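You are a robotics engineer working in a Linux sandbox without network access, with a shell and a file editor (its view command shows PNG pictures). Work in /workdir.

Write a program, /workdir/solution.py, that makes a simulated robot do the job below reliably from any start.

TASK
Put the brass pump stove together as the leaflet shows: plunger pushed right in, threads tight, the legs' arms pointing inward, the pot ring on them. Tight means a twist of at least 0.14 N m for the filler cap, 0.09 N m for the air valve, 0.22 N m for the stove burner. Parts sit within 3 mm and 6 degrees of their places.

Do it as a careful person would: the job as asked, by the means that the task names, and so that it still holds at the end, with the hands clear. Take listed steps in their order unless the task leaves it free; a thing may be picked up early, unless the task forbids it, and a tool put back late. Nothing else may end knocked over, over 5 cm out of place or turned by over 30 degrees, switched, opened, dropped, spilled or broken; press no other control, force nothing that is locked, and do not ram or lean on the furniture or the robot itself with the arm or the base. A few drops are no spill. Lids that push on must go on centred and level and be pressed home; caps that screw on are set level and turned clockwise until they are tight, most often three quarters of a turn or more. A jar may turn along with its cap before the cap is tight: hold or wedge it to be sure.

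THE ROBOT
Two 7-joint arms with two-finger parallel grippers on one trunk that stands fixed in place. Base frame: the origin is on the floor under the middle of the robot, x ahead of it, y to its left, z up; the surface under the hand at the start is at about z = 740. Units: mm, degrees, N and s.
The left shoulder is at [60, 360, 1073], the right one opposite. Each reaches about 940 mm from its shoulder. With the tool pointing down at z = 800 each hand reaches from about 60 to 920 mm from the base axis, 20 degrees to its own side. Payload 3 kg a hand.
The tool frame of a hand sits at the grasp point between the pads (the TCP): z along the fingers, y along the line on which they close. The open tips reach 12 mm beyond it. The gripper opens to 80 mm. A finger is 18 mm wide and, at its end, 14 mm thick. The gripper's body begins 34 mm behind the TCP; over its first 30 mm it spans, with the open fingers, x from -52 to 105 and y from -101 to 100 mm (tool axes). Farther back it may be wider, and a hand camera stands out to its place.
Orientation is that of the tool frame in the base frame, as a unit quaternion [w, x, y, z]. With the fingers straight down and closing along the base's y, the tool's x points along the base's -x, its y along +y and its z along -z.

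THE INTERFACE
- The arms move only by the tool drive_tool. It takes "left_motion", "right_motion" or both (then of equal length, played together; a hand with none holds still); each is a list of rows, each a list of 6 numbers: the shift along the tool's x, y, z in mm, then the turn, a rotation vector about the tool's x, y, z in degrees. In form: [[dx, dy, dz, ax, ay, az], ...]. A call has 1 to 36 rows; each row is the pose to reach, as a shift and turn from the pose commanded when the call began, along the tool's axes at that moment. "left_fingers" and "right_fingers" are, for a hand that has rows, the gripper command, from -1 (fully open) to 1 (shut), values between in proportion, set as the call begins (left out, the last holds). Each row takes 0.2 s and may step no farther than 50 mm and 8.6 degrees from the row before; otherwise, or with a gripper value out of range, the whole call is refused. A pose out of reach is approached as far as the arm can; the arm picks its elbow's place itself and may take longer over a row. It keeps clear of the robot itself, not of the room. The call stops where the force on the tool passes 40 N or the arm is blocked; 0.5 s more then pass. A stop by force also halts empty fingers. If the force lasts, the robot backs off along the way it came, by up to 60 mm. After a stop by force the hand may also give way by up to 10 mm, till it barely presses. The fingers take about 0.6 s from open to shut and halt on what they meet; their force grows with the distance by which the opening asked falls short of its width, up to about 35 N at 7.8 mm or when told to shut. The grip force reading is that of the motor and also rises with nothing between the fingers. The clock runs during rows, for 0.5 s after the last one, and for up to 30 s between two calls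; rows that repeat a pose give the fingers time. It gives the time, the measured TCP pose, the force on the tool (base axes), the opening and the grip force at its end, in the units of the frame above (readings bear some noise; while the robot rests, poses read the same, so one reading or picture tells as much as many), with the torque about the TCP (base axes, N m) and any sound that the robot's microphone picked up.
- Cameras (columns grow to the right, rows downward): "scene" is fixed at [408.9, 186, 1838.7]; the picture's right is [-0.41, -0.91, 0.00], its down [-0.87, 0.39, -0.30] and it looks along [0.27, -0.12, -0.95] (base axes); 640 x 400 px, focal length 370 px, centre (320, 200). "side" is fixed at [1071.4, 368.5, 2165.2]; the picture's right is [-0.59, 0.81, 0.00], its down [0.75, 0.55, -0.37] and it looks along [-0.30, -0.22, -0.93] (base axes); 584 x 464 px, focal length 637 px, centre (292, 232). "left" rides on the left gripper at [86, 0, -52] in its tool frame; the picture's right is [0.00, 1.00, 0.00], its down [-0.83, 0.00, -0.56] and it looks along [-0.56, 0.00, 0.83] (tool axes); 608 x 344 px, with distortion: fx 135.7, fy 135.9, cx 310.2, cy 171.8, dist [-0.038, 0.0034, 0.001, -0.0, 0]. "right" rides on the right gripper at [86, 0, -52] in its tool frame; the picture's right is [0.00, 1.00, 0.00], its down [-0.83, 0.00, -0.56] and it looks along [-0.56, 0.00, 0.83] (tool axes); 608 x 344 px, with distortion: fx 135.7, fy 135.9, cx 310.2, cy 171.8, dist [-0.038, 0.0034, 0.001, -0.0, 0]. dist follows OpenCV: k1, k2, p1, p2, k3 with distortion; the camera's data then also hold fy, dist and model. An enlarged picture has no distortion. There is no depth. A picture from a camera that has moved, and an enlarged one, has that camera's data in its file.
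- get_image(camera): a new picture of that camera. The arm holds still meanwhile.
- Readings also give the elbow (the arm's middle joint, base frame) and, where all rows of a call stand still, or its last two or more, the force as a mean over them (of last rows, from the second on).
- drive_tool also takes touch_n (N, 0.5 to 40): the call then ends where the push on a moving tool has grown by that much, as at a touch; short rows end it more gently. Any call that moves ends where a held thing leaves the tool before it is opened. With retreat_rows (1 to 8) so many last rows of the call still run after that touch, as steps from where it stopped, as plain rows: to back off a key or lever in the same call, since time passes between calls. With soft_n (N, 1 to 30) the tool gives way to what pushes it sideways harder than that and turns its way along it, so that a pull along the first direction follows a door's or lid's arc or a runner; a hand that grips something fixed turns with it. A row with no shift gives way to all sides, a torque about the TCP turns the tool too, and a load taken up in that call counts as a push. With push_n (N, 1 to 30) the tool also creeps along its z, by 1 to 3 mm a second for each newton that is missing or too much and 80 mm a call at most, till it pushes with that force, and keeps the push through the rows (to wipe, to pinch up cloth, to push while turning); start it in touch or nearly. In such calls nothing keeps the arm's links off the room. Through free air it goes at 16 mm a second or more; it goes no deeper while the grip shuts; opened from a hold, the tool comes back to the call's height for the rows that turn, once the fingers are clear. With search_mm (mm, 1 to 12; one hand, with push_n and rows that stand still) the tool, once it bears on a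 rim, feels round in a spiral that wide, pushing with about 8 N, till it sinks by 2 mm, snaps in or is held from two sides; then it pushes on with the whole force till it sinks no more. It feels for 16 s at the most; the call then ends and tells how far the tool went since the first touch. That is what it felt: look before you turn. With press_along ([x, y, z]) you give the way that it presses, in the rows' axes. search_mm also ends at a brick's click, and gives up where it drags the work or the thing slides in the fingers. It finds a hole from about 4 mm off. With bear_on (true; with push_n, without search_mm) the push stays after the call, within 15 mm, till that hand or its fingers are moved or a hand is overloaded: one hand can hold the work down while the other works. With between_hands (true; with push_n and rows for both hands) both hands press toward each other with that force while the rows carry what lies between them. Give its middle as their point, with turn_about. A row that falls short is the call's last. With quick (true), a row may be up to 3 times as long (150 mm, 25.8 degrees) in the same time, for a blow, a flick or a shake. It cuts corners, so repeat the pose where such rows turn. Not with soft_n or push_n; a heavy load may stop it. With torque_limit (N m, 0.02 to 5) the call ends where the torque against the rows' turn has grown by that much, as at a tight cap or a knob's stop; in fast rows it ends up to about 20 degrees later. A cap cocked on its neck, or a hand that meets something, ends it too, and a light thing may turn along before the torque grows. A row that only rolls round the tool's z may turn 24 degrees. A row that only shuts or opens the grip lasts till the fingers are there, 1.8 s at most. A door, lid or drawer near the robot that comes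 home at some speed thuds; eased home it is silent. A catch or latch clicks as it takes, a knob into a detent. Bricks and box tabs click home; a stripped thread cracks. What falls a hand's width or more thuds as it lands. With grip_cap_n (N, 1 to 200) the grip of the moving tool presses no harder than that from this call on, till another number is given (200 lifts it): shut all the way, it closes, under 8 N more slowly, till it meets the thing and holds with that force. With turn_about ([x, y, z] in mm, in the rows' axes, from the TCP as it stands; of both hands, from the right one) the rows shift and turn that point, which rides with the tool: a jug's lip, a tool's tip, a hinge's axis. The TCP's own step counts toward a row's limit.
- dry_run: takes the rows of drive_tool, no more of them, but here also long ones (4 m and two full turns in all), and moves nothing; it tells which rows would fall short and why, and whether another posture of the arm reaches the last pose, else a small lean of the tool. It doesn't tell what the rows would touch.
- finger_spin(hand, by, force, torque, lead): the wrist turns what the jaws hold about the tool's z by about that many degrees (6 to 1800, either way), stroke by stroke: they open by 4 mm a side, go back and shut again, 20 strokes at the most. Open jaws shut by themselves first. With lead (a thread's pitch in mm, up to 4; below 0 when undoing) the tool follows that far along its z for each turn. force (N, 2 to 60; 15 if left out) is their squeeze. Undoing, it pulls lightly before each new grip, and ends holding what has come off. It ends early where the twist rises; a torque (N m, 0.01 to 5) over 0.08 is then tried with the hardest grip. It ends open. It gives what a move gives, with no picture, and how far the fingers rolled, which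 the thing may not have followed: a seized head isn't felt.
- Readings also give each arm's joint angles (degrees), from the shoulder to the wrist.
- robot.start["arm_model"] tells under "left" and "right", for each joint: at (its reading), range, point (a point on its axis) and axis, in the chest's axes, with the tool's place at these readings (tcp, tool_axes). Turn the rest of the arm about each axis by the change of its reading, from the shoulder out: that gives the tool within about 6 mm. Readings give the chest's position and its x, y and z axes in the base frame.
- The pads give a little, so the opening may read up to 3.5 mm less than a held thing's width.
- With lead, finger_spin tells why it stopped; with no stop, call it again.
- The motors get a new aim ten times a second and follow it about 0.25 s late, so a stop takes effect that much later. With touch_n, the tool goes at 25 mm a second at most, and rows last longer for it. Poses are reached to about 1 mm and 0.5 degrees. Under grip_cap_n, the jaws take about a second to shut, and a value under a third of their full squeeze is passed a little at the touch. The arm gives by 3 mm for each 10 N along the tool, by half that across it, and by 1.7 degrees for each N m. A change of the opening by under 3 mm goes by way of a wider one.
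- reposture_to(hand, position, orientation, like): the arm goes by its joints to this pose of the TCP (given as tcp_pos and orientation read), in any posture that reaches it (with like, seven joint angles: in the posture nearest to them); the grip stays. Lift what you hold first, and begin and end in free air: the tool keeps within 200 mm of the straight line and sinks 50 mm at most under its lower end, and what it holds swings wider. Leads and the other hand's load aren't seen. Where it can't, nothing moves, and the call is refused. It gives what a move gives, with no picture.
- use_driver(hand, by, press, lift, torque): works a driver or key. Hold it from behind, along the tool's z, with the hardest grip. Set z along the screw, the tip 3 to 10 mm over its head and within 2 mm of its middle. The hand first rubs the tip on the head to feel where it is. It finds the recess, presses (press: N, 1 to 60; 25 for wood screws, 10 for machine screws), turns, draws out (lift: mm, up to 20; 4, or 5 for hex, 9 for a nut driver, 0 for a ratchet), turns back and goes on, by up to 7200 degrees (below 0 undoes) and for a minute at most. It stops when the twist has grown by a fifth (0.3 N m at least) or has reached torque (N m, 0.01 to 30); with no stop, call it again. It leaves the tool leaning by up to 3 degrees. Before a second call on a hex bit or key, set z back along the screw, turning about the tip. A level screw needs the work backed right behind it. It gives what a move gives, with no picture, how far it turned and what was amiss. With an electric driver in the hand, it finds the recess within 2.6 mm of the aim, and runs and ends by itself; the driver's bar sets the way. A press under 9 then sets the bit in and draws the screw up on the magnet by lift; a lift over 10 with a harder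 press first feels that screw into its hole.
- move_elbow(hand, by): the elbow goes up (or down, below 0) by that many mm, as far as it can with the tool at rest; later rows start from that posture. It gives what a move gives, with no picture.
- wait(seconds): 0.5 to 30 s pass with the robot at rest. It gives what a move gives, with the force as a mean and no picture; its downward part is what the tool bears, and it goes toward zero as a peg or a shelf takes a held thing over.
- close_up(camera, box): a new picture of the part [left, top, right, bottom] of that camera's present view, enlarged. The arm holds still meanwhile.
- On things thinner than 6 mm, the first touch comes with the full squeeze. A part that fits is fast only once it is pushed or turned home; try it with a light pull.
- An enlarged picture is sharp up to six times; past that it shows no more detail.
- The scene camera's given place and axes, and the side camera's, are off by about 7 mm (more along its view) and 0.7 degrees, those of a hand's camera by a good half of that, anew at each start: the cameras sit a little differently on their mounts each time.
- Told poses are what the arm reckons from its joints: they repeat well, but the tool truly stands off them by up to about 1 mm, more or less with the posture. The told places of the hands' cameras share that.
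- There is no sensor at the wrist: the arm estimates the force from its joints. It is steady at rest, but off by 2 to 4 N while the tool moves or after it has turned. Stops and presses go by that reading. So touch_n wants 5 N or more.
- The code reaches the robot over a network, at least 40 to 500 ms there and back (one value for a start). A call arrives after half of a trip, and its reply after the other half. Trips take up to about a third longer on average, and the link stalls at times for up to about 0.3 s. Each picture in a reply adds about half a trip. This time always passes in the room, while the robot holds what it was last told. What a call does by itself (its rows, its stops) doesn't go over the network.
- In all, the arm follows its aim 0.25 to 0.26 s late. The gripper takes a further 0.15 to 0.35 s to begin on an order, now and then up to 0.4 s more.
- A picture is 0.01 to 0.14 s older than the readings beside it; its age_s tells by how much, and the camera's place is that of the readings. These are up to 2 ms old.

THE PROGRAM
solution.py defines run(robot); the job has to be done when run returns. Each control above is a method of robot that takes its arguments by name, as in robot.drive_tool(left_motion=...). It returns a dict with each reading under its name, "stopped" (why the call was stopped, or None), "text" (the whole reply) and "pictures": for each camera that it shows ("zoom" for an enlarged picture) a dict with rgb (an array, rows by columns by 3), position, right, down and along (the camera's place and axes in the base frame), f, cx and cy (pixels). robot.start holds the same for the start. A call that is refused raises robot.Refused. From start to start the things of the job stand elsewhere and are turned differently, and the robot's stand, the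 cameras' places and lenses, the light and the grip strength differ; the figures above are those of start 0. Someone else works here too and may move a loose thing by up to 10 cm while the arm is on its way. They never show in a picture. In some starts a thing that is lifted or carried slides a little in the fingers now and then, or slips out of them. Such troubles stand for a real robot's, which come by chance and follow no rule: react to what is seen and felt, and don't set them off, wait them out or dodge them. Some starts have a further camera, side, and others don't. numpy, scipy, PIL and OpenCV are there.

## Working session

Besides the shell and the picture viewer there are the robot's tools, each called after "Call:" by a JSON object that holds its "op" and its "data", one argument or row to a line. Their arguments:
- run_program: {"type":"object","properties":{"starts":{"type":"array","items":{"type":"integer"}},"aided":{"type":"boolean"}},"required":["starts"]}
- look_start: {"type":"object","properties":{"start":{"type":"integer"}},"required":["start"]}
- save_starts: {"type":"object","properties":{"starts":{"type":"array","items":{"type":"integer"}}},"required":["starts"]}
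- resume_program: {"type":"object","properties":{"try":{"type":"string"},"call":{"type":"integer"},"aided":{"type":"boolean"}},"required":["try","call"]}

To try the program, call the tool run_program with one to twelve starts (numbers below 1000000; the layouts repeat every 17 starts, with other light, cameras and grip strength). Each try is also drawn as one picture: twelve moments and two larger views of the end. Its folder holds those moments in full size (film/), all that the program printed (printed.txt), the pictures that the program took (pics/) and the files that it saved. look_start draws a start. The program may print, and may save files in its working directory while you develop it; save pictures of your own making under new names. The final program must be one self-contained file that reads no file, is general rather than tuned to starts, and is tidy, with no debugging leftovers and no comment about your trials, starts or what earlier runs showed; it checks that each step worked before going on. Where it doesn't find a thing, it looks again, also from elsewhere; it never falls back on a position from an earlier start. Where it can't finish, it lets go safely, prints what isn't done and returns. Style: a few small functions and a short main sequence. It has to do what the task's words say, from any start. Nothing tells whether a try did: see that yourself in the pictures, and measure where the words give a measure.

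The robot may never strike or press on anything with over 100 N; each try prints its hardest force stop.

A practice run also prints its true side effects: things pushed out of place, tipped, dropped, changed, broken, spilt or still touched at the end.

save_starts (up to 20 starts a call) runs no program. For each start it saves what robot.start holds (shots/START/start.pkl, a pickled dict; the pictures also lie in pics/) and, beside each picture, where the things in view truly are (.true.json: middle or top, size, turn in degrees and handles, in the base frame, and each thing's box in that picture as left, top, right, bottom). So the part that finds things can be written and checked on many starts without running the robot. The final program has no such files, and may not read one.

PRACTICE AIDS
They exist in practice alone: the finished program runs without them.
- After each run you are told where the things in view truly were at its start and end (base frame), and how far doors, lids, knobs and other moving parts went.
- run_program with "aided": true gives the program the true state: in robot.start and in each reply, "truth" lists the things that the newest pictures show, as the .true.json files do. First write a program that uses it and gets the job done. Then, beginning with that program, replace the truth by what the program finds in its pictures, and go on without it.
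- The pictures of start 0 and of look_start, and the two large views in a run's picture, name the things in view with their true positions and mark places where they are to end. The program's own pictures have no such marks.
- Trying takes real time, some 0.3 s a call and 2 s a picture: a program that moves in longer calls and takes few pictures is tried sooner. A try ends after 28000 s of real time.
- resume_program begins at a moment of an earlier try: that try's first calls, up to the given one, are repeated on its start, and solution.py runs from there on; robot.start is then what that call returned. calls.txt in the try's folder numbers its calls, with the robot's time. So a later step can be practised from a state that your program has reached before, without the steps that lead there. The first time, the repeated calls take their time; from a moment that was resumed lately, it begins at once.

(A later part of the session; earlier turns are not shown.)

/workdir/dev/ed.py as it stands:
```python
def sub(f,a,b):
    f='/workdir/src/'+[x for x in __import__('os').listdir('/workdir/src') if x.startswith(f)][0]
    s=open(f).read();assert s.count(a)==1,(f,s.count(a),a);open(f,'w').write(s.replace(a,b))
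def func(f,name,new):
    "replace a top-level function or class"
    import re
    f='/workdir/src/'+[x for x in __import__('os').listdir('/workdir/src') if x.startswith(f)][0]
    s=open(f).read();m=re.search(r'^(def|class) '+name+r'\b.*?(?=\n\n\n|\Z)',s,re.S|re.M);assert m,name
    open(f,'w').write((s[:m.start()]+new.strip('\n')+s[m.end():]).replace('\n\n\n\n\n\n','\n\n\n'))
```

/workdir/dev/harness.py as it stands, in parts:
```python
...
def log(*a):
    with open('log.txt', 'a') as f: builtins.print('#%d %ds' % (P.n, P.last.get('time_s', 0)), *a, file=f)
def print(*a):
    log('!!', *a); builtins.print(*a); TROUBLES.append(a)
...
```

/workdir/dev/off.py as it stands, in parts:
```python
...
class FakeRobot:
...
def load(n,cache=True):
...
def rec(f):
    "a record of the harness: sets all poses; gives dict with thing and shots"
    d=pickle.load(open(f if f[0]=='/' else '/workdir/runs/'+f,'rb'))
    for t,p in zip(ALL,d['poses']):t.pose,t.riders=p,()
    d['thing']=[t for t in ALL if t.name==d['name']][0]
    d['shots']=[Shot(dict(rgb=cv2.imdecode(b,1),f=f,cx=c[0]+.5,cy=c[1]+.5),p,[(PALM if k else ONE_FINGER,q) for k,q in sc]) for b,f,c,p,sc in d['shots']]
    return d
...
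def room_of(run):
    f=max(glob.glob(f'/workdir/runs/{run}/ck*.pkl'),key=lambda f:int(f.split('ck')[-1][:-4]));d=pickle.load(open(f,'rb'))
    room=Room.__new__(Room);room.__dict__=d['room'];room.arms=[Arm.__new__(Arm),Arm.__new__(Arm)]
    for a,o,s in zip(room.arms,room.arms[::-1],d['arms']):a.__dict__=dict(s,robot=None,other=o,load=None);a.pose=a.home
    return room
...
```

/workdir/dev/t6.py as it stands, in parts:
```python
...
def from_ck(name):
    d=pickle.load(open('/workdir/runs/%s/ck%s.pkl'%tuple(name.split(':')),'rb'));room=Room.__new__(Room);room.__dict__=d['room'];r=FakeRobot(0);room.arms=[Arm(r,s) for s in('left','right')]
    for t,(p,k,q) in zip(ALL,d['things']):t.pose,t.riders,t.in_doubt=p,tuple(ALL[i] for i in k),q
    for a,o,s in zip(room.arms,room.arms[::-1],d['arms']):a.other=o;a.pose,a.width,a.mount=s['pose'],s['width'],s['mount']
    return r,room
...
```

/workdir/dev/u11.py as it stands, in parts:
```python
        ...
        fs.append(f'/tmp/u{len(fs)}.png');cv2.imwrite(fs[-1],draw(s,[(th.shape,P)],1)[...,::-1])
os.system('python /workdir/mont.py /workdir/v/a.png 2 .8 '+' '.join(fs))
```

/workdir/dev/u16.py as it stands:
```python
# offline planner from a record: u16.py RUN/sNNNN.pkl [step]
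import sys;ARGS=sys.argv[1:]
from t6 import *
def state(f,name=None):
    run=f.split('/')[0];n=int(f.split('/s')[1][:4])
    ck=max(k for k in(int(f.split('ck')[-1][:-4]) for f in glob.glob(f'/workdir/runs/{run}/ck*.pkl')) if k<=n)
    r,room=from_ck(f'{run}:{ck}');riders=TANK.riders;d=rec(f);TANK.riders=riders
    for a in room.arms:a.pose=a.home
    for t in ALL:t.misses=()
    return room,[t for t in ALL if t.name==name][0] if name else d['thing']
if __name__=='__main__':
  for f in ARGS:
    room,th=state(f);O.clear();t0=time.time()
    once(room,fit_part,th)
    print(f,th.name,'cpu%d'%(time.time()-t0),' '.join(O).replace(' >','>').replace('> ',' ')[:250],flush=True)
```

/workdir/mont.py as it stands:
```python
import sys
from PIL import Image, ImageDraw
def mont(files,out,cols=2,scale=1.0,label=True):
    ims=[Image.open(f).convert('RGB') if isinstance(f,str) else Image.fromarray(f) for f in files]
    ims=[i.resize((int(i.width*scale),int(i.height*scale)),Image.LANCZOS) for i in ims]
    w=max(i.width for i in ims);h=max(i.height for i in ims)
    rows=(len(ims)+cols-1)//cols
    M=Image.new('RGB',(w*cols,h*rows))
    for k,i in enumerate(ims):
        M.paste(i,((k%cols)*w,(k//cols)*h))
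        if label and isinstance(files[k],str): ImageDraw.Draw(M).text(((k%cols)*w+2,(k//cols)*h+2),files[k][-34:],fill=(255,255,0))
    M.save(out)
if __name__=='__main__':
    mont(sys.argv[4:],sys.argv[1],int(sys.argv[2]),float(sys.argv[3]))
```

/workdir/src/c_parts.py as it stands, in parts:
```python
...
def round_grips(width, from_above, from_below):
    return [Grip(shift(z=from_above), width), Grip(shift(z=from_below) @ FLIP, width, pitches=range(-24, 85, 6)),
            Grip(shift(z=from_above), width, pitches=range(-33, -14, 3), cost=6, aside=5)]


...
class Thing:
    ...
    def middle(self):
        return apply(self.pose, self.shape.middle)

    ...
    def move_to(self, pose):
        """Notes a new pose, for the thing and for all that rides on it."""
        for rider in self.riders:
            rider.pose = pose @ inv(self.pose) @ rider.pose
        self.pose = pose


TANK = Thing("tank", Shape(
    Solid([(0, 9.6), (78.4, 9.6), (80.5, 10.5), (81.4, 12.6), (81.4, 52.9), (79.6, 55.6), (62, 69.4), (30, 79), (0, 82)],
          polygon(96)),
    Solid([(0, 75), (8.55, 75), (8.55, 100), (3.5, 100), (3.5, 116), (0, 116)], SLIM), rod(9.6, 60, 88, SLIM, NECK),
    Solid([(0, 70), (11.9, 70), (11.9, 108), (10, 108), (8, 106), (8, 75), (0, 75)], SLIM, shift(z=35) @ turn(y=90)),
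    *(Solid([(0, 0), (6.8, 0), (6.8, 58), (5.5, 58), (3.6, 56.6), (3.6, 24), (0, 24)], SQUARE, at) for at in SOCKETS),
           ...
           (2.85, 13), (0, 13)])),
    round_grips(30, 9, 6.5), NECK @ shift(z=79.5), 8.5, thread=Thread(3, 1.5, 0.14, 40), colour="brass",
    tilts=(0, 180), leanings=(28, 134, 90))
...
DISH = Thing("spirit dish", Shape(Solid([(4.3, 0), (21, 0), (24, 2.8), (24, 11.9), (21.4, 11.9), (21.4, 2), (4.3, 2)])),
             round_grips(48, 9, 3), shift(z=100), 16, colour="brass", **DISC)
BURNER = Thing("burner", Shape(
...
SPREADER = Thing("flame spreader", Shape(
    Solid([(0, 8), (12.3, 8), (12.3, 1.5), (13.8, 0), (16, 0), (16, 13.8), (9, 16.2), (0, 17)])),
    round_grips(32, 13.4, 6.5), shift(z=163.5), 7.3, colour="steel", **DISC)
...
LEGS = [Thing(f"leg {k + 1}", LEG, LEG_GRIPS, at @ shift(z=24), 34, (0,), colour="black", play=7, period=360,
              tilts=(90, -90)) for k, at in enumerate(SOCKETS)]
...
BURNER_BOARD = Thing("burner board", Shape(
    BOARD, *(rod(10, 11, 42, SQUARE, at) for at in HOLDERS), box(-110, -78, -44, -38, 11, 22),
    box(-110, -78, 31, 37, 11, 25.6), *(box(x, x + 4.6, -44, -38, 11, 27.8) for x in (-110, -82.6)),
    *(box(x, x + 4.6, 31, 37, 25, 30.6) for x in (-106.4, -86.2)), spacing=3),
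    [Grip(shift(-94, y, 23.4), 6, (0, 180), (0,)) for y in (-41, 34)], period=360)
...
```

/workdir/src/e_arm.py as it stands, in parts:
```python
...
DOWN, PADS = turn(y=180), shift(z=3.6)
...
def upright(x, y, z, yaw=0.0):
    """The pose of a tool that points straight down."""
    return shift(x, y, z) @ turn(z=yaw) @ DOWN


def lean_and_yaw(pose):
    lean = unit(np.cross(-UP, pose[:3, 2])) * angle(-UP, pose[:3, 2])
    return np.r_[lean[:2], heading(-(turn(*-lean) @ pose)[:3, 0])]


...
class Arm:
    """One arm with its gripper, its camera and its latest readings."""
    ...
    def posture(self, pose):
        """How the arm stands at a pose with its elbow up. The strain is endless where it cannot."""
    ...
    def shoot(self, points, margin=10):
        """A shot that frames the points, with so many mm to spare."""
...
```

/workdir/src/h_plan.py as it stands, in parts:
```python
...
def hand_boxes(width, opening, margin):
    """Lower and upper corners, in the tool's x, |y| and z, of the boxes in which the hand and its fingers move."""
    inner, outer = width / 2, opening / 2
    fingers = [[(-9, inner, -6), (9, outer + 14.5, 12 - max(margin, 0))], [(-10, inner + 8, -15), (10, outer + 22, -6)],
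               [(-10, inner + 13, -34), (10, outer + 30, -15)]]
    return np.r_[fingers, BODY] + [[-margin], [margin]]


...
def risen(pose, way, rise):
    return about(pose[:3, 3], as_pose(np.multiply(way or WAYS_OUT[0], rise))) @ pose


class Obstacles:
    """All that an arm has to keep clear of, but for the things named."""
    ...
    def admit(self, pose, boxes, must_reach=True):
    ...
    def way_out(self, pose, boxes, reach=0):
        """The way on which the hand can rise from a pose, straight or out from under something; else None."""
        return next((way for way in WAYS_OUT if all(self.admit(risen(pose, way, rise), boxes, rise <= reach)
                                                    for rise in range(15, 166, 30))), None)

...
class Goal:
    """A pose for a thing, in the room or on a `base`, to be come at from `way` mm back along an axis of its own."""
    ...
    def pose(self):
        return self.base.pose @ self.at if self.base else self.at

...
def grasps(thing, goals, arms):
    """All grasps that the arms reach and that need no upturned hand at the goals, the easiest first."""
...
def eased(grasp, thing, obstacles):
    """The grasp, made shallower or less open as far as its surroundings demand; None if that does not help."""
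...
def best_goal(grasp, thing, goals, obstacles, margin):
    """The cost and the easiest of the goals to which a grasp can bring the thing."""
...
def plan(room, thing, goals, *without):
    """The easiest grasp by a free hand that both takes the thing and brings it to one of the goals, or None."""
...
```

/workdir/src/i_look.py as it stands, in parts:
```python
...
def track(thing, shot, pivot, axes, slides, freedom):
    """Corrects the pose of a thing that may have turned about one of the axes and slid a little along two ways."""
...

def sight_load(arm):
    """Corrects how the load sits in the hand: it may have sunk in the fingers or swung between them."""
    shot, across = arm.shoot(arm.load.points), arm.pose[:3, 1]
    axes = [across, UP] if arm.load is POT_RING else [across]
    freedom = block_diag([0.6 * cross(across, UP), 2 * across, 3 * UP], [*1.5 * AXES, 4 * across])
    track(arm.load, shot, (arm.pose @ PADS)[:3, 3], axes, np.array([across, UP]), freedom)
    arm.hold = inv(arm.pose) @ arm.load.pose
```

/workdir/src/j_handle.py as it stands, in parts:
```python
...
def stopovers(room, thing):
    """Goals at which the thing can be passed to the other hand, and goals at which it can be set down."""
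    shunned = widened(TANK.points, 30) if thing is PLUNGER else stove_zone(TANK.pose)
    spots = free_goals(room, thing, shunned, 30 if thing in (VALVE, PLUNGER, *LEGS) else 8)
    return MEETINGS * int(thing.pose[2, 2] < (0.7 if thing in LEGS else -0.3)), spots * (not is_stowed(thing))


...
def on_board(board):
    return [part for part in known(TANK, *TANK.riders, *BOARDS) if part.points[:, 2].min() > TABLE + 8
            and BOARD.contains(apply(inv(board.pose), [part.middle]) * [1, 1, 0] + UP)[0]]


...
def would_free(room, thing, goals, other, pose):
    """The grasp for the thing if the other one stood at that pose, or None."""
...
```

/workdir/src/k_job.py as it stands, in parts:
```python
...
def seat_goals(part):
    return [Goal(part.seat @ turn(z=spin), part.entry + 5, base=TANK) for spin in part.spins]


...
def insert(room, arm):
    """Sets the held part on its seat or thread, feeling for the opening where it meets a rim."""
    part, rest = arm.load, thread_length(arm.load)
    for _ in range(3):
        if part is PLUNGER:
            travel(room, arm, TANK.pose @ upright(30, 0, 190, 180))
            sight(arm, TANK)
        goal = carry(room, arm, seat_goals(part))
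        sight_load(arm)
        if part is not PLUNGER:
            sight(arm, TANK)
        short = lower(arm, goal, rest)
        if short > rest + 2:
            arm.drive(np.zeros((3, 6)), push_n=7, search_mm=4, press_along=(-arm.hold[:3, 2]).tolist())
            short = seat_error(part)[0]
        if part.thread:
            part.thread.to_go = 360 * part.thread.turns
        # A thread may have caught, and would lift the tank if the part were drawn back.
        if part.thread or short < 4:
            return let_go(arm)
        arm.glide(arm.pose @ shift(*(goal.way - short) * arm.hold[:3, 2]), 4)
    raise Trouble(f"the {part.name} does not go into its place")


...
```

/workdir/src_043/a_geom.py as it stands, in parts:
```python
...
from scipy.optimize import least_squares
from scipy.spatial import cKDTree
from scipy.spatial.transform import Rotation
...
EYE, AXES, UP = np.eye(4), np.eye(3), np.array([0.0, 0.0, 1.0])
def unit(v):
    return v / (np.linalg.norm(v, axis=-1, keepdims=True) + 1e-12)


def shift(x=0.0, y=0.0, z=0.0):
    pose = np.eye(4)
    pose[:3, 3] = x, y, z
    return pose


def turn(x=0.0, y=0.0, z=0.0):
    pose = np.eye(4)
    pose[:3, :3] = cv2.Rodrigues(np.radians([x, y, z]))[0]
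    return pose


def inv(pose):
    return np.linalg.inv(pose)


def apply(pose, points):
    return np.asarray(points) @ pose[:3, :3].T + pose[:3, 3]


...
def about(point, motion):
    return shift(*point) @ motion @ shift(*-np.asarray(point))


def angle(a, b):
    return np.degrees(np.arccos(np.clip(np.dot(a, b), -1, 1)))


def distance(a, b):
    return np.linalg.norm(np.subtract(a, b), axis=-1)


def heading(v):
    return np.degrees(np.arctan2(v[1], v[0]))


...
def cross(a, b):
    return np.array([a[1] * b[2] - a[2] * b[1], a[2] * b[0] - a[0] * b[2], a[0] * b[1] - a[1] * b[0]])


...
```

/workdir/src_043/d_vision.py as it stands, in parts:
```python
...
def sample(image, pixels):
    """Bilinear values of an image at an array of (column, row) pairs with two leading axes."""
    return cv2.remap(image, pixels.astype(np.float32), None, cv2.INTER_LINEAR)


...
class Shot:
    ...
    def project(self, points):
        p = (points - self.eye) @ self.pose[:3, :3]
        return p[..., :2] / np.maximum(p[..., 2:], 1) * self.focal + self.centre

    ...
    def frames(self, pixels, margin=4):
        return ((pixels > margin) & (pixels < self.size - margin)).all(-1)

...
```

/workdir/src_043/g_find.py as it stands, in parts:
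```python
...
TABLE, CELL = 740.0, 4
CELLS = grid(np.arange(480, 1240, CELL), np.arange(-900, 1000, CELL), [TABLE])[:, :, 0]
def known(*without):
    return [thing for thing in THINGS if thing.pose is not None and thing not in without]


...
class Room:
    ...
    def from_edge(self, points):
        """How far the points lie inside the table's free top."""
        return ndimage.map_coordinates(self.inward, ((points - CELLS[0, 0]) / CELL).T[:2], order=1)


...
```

```bash
cd /workdir/dev; export OMP_NUM_THREADS=1; python - <<'EOF'
from ed import *
sub('i','''def sight_load(arm):''','''def track_foot(leg, shot, pivot, axis):
    """Swings a leg about an axis till it ends where its dark bar does. That edge is too short to count in a fit."""
    def tip(pose):
        return ((shot.project(apply(pose, foot)) - start) @ along).max()

    foot, scale = leg.shape.skin[leg.shape.skin[:, 2] < 6], shot.scale(leg.pose[:3, 3])
    start, end = shot.project(apply(leg.pose, [30 * UP, 0 * UP]))
    along = unit(end - start)
    ways = tip(leg.pose) + scale * np.arange(-12, 10, 0.25)
    pixels = start + ways[:, None, None] * along + np.outer(scale * np.linspace(-1.5, 1.5, 5), along[::-1] * [1, -1])
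    colours = np.log(sample(shot.rgb.astype(np.float32), pixels).mean(1) + 30)
    steps, _ = find_peaks(np.linalg.norm(ndimage.gaussian_filter1d(colours, 2, 0, order=1), axis=1), 0.03)
    if len(steps) and shot.frames(pixels[steps[0]]).all():
        swings = (about(pivot, turn(*degrees * axis)) @ leg.pose for degrees in np.arange(-4, 4, 0.05))
        leg.pose = min(swings, key=lambda pose: abs(tip(pose) - ways[steps[0]]))


def sight_load(arm):''')
sub('i','''    shot, across = arm.shoot(arm.load.points), arm.pose[:3, 1]
''','''    shot, across, pads = arm.shoot(arm.load.points, 14), arm.pose[:3, 1], (arm.pose @ PADS)[:3, 3]
''')
sub('i','''    track(arm.load, shot, (arm.pose @ PADS)[:3, 3], axes, np.array([across, UP]), freedom)
''','''    track(arm.load, shot, pads, axes, np.array([across, UP]), freedom)
    if arm.load in LEGS and distance(arm.load.pose[:3, 3], pads) > 120:
        track_foot(arm.load, shot, pads, across)
''')
sub('c','round_grips(30, 9, 6.5)','round_grips(30, 10, 6.5)')
sub('c','round_grips(48, 9, 3)','round_grips(48, 10.3, 3)')
EOF
head -22 ../src/a_geom.py
sed -i 's/^from scipy.spatial import/from scipy.signal import find_peaks\nfrom scipy.spatial import/' ../src/a_geom.py
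cat > u25.py <<'EOF'
from off import *
import re
out=[]
for run in sorted(glob.glob('/workdir/runs/04[346]_*')):
    L=open(run+'/log.txt').read();room=room_of(run[14:]);row=[]
    for m in re.finditer(r'#(\d+) \d+s +sight_load leg.*\n(?:.*\n){0,5}?.*lower short (\S+)',L):
        d=rec(f'{run}/s{int(m[1]):04d}.pkl');th=d['thing'];p=th.pose
        track_foot(th,d['shots'][0],d['args'][0],d['args'][1][0])
        row.append('%.1f%s'%((inv(p)@th.pose)[0,3],'!' if float(m[2])>5 else '') if th.pose is not p else '--')
    out.append(run[-3:]+':'+' '.join(row))
print(' | '.join(out))
EOF
python u25.py
```

```text
"""Puts the brass pump stove together in the leaflet's order.

Things are found by fitting the outlines of their shapes to the edges in the pictures.
Poses are 4 x 4 matrices in the base frame; units are mm, degrees, N and N m.
"""
from contextlib import suppress
from copy import copy
from dataclasses import dataclass, replace
from functools import cached_property
from itertools import combinations, product, takewhile

import cv2
import numpy as np
from scipy import ndimage
from scipy.linalg import block_diag
from scipy.optimize import least_squares
from scipy.spatial import cKDTree
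from scipy.spatial.transform import Rotation

# ---------------------------------------------------------------- geometry

EYE, AXES, UP = np.eye(4), np.eye(3), np.array([0.0, 0.0, 1.0])
t85:0.0 0.0 -0.0 | t87:-0.5 -2.1 0.0 | t88:-0.3 -0.3 0.0 | t89:0.0 -0.3 -1.1 | t92:-0.5 -2.1 -1.4 | t93:-0.3 -0.3 -0.3 | t94: | t96: | t97:1.8! 2.9! 3.1 -1.2 -3.2! | t98:0.0 -0.3 0.6 | t99: | 100:1.1! 0.8 1.2 | 101: | 102:0.3 0.3 0.3 | 103:0.0 -0.3 0.0 | 104:2.2 0.0 1.1 | 105:0.8 1.9 1.9 | 106: | 107:-1.1 0.0 -2.1! | 108:0.3 -0.8 -0.6 | 109:0.3 -0.8 0.0 | 110: | 111:2.6 1.8 0.8 | 112:0.6 0.0 -0.6 | 113: | 114:3.7! 4.6! 6.2! 6.7! 7.8! 8.6! 8.1! 9.1! -2.7! 1.4 2.1 | 115:-0.6 -2.3 -0.8 | 116:-0.6 -1.1 -0.3 | 117:-0.6 -2.1 -0.6 | 118:1.8 1.5 1.8! 7.8! 0.3 | 119:0.0 -1.5 -0.3 | 120:0.0 0.3 0.8 | 121:0.8 0.0 0.8 | 122:0.3 0.3 0.8 | 123:-0.6 0.3 -1.2!
```

```bash
cd /workdir/dev; export OMP_NUM_THREADS=1; python - <<'EOF'
from ed import *
sub('k','if part.thread or short < 4:','if part.thread or -15 < short < 4:')
EOF
ls ../runs/046_start113/ck*; cat > u26.py <<'EOF'
import sys;sys.argv=sys.argv[:1]
from u16 import *
ck=max(int(f.split('ck')[-1][:-4]) for f in glob.glob('/workdir/runs/046_start113/ck*'))
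r,room=from_ck(f'046_start113:{ck}')
for t in known():print(t.name,t.middle.round(),round(heading(t.pose[:3,0])),t in TANK.riders,end='; ')
print(room.walls)
thing,goals=SPREADER,seat_goals(SPREADER)
board=BURNER_BOARD;board.riders=on_board(board)
trees = {other: cKDTree(other.points) for other in known(board, *board.riders)}
slacks = {other: min(tree.query(board.points)[0].min() - 4, 10) for other, tree in trees.items()}
for way in sorted(product(range(-60, 1, 30), range(-180, 181, 30), [0]), key=np.linalg.norm)[1:]:
    pose, swept = shift(*way) @ board.pose, np.concatenate([board.points + np.multiply(k / 3, way) for k in (1, 2, 3)])
    blocking = [other.name for other, tree in trees.items() if tree.query(swept)[0].min() <= slacks[other]]
    e=room.from_edge(swept).min()
    if blocking:continue
    print(way,round(e),e>0 and (bool(plan(room, board, [Goal(pose, 0)])),bool(would_free(room, thing, goals, board, pose))))
EOF
python u26.py
```

```text
../runs/046_start113/ck116.pkl
../runs/046_start113/ck204.pkl
../runs/046_start113/ck288.pkl
../runs/046_start113/ck310.pkl
../runs/046_start113/ck327.pkl
../runs/046_start113/ck404.pkl
../runs/046_start113/ck421.pkl
../runs/046_start113/ck89.pkl
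burner board [ 746. -251.  761.] 0 False; grate board [778. 331. 752.] 2 False; tank [652.   7. 798.] -73 False; filler cap [597.  20. 831.] 42 True; air valve [597.  20. 847.] -132 True; pump plunger [675. -73. 775.] 17 True; spirit dish [652.   7. 846.] -13 True; burner [652.   7. 877.] 124 True; flame ring [652.   7. 898.] 76 True; flame spreader [ 929. -228.  748.] 0 False; leg 1 [ 848. -230.  838.] 0 False; leg 2 [ 848. -290.  838.] 0 False; leg 3 [ 848. -350.  838.] 0 False; pot ring [866. 207. 756.] 34 False; [-576.  696.]
(-30, 0, 0) 29 (True, False)
(0, -30, 0) 55 (True, False)
(0, 30, 0) 59 (True, False)
(-30, -30, 0) 25 (True, False)
(-30, 30, 0) 29 (True, False)
(-60, 0, 0) 0 False
(0, -60, 0) 55 (True, False)
(-60, -30, 0) 0 False
(-60, 30, 0) 0 False
(-30, -60, 0) 25 (True, False)
(-60, -60, 0) 0 False
(0, -90, 0) 55 (True, False)
(-30, -90, 0) 25 (True, False)
(-60, -90, 0) 0 False
(0, -120, 0) 55 (True, False)
(-30, -120, 0) 25 (True, False)
(-60, -120, 0) 0 False
(0, -150, 0) 52 (True, False)
(-30, -150, 0) 25 (True, False)
(-60, -150, 0) 0 False
(0, -180, 0) 22 (True, False)
(-30, -180, 0) 22 (True, False)
(-60, -180, 0) 0 False
```

```bash
cd /workdir/dev; export OMP_NUM_THREADS=1; python - <<'EOF'
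from off import *
ims=[]
runs=sorted(glob.glob('/workdir/runs/046_*'))+sorted(glob.glob('/workdir/runs/044_*'))
for run in runs:
    room=room_of(run[14:]);im=np.dstack([room.top*120,room.bare*120+room.top*60,room.top*0]).astype('u1')
    f=room.clutter[room.clutter[:,2]<TABLE+1];ij=((f-CELLS[0,0])/CELL).astype(int);im[ij[:,0],ij[:,1]]=(255,255,255)
    im=im[::-1,::-1][:,40:-40].copy();cv2.putText(im,run[-3:],(2,14),0,.5,(255,255,0));ims.append(im)
mont(ims,'/workdir/v/a.png',4,.85)
EOF
```

```text
(no output)
```

View /workdir/v/a.png

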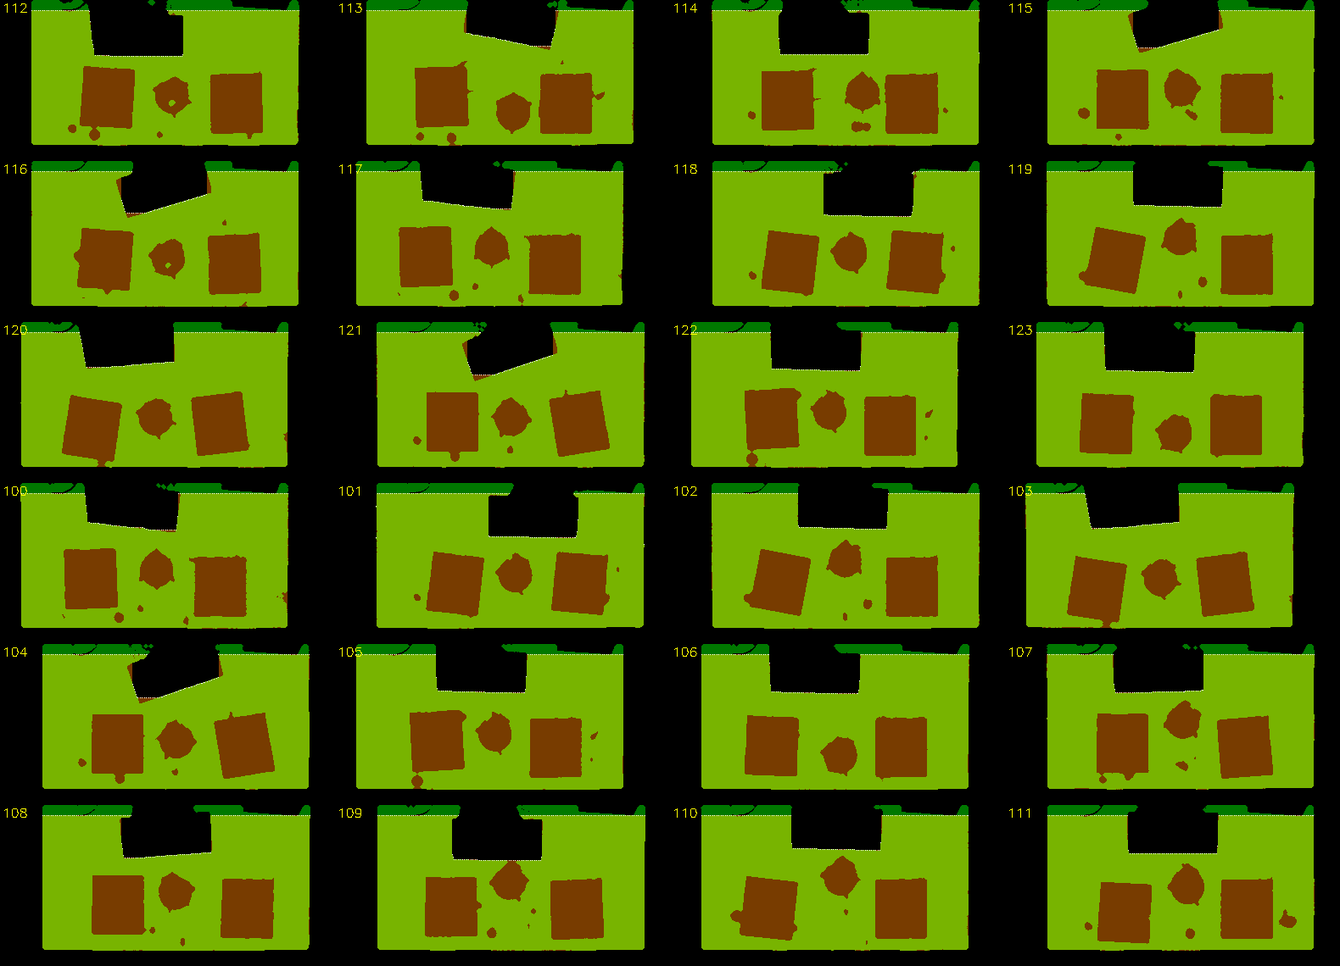

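```bash
cd /workdir/dev; export OMP_NUM_THREADS=1; cat > u27.py <<'EOF'
import sys;sys.argv=sys.argv[:1]
from u16 import *
import collections
r,room=from_ck('046_start113:421')
thing,goals=SPREADER,seat_goals(SPREADER)
board=BURNER_BOARD;board.riders=on_board(board);print([t.name for t in board.riders])
G=sum(stopovers(room,thing),goals)
for way in ((0,-150,0),(0,-180,0)):
    P=board.pose;board.move_to(shift(*way)@P)
    gs=grasps(thing,G,room.arms);print(len(gs),[(round(g.cost),lean_and_yaw(thing.pose@g.at).round()) for g in gs[:6]])
    for w in ([],[TANK,*TANK.riders],LEGS,[board]):
        g=plan(room,thing,G,*w);print([t.name for t in w][:1],g and (g.cost,lean_and_yaw(thing.pose@g.at)))
    board.move_to(P)
EOF
python u27.py; grep -h -A1 "take burner board" ../runs/035_start28/log.txt | cut -c1-150; grep "take flame spreader\|inspect burner board" ../runs/035_start28/log.txt | cut -c1-150
```

```text
['leg 1', 'leg 2', 'leg 3']
10 [(12, array([  9., -35.,  15.])), (12, array([  0., -36.,   0.])), (13, array([   0.,  -36., -180.])), (15, array([-11., -41., -15.])), (15, array([ 21., -36.,  30.])), (16, array([-11., -41., 165.]))]
[] None
['tank'] None
['leg 1'] None
['burner board'] None
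10 [(12, array([  9., -35.,  15.])), (12, array([  0., -36.,   0.])), (13, array([   0.,  -36., -180.])), (15, array([-11., -41., -15.])), (15, array([ 21., -36.,  30.])), (16, array([-11., -41., 165.]))]
[] None
['tank'] None
['leg 1'] None
['burner board'] None
#496 826s  take burner board right [ 0.   0.  -0.1] at [-94.  34.  27.] open22 cost0.6
#499 844s    sight burner board sh 0.41/0.41 d [1.  1.3 0. ] [-0. -0.  0.] ERR[0.2 0.2 0. ] tilt 0/0
--
#557 972s  take burner board right [-0.  -0.   0.4] at [-94.  34.  27.] open22 cost0.8
#561 980s    sight burner board sh 0.43/0.43 d [1.  0.4 0. ] [ 0. -0. -0.] ERR[-0.1 -0.1  0. ] tilt 0/0
#509 865s   inspect burner board True sh 0.57/0.55/0.52 [ 744.9 -429.5  761. ] tilt0 yaw0 d1 ERR[-1.1 -0.5  0. ] tilt 0/0
#509 865s  take flame spreader right [ -9.1 -34.8 165.3] at [-2.9  0.8 17.5] open48 cost14.4
#528 904s  take flame spreader right [  3.  -11.6  14.7] at [-1.3  0.4  0. ] open48 cost4.6
#535 928s  take flame spreader left [-90.1  -0.7  15.4] at [ 0.  0. 17.] open48 cost5.8
#571 1002s   inspect burner board True sh 0.56/0.55/0.54 [ 743.9 -251.8  761. ] tilt0 yaw-1 d2 ERR[-1.1 -0.8  0. ] tilt 0/0
```

```bash
cd /workdir/dev; export OMP_NUM_THREADS=1; cat >> u27.py <<'EOF'
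board.move_to(shift(0,-180)@board.pose)
arm=room.arms[1];ob=Obstacles(room,arm,thing)
print(arm.shoulder,thing.pose.round(2))
for g in gs:
    pose=thing.pose@g.at;b=hand_boxes(32,40,1.5)
    print(lean_and_yaw(pose).round(),pose[:3,3].round(1),[ob.admit(pose@shift(z=-k),b) for k in (0,1.5,3,4.5,20,45)],[round(arm.posture(risen(pose,None,k)).strain,2) for k in (0,15,45)],bool(ob.way_out(pose@shift(z=-45),b)),bool(ob.way_out(pose,b,45)),bool(e:=eased(g,thing,ob)),e and best_goal(e,thing,G,ob,3)[0])
print([(g.pose[:3,3].round(),round(g.cost)) for g in stopovers(room,thing)[1][::16]])
EOF
python u27.py | tail -16 | sed 's/np.True_/T/g; s/np.False_/F/g'
```

```text
['burner board'] None
[  60. -360. 1073.] [[   1.     -0.     -0.    928.99]
 [   0.      1.      0.   -228.38]
 [   0.     -0.      1.    740.  ]
 [   0.      0.      0.      1.  ]]
[  9. -35.  15.] [ 926.9 -228.9  756.3] [F, F, F, F, F, T] [np.float64(1.36), np.float64(1.25), np.float64(1.04)] True False False None
[  0. -36.   0.] [ 926.9 -228.4  756.3] [F, F, F, F, F, False] [np.float64(1.38), np.float64(1.28), np.float64(1.07)] True False False None
[   0.  -36. -180.] [ 926.9 -228.4  756.3] [T, T, T, T, T, False] [np.float64(1.43), np.float64(1.32), np.float64(1.11)] True True False None
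[-11. -41. -15.] [ 926.7 -227.8  756.1] [F, F, F, F, False, False] [np.float64(1.8), np.float64(1.72), np.float64(1.52)] True False False None
[ 21. -36.  30.] [ 926.9 -229.6  756.1] [F, F, F, False, False, False] [np.float64(1.85), np.float64(1.77), inf] True False False None
[-11. -41. 165.] [ 926.7 -227.8  756.1] [T, T, T, T, False, False] [np.float64(1.8), np.float64(1.72), np.float64(1.52)] True True False None
[  8. -29.  15.] [ 923.1 -230.   754. ] [F, F, F, F, T, T] [np.float64(1.17), np.float64(1.07), np.float64(0.86)] True True False None
[  0. -30.   0.] [ 922.9 -228.4  754. ] [F, F, F, F, T, T] [np.float64(1.19), np.float64(1.08), np.float64(0.87)] True True False None
[  9. -32.  15.] [ 923.  -230.   753.7] [F, F, F, F, F, T] [np.float64(1.22), np.float64(1.1), np.float64(0.9)] True False False None
[  0. -33.   0.] [ 922.8 -228.4  753.7] [F, F, F, F, F, T] [np.float64(1.24), np.float64(1.13), np.float64(0.92)] True False False None
[(array([688., 252., 752.]), 13), (array([736., 508., 740.]), 13), (array([768., 492., 740.]), 13), (array([ 736., -372.,  752.]), 11), (array([ 720., -436.,  752.]), 12), (array([ 656., -340.,  752.]), 12)]
```

```bash
cd /workdir/dev; export OMP_NUM_THREADS=1; python - <<'EOF'
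from off import *
r=FakeRobot(0);print(r.start['arm_model']['right']['range']);a=Arm(r,'right')
import off
def parts(pose):
    z, forward = pose[:3, 2], pose[:3, 3] - 207 * pose[:3, 2] - a.shoulder
    hub = forward
    for _ in range(4):
        hinge = unit(cross(forward, z));wrist = hub - 88 * cross(z, hinge)
        span, level = np.linalg.norm(wrist), unit(cross(UP, wrist))
        droop = 12.1 + np.degrees(np.arccos(min((span ** 2 + 392.8 ** 2 - 326.6 ** 2) / (785.6 * span), 1)))
        forward = apply(turn(*droop * level), wrist / span)
    return round(span),round(angle(forward,z)),round(angle(hinge,level)),round(a.posture(pose).roll),round(a.posture(pose).strain,1)
for lean in (24,30,36,42,48):
    p=shift(927,-228,756)@turn(y=-lean)@upright(0,0,0,180)
    print(lean,[parts(p@shift(z=-k)) for k in (0,20,45)],parts(shift(z=45)@p))
EOF
grep -E "^51[0-7] " ../runs/035_start28/trace.txt | sed 's/  */ /g' | cut -d']' -f4-6; cat ../runs/04*/trace.txt | python -c "
import sys,re,numpy as np
J=np.array([[np.array(x.split(),float) for x in re.findall(r'\[(.*?)\]',l)][k] for l in sys.stdin for k in (1,4)]);print(J.min(0),J.max(0))"
```

```text
[[-164.0, 164.0], [-99.0, 99.0], [-164.0, 164.0], [6.0, 174.0], [-164.0, 164.0], [-33.0, 179.0], [-209.0, 119.0]]
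24 [(732, 41, 6, 167, inf), (720, 43, 6, 168, inf), (706, 34, 7, 166, np.float64(0.8))] (723, 45, 5, 168, inf)
30 [(721, 34, 8, 165, inf), (708, 26, 10, 163, np.float64(1.0)), (691, 22, 12, 161, np.float64(0.7))] (711, 30, 9, 164, np.float64(1.1))
36 [(714, 20, 15, 159, np.float64(1.4)), (699, 16, 19, 155, np.float64(1.2)), (682, 13, 24, 150, inf)] (703, 19, 16, 158, np.float64(1.1))
42 [(712, 12, 30, 145, inf), (707, 12, 55, 121, inf), (711, 18, 87, 91, inf)] (701, 11, 33, 142, inf)
48 [(735, 16, 86, 92, inf), (746, 20, 122, 54, inf), (739, 23, 141, 35, inf)] (732, 20, 95, 83, inf)
 [ 822 -278 948] [ 8 49 -3 63 3 68 5] [ 349 -323 1220
 [ 890 -228 810] [ 6 64 4 65 -38 25 -110] [ 378 -319 1136
 [ 898 -221 794] [ 7 68 3 60 -44 23 -121] [ 381 -314 1112
 [ 925 -228 758] [ 7 86 7 35 -39 30 -131] [ 378 -312 1016
 [ 925 -228 758] [ 7 86 7 35 -39 30 -131] [ 378 -312 1016
 [ 925 -228 802] [ 6 76 7 47 -40 29 -129] [ 384 -316 1073
 [ 843 -166 913] [ 7 51 12 69 -18 47 -81] [ 352 -308 1209
[ -41.  -19.  -43.   22.  -98.   12. -185.] [ 78.  84.  60. 148. 120. 117. 105.]
```

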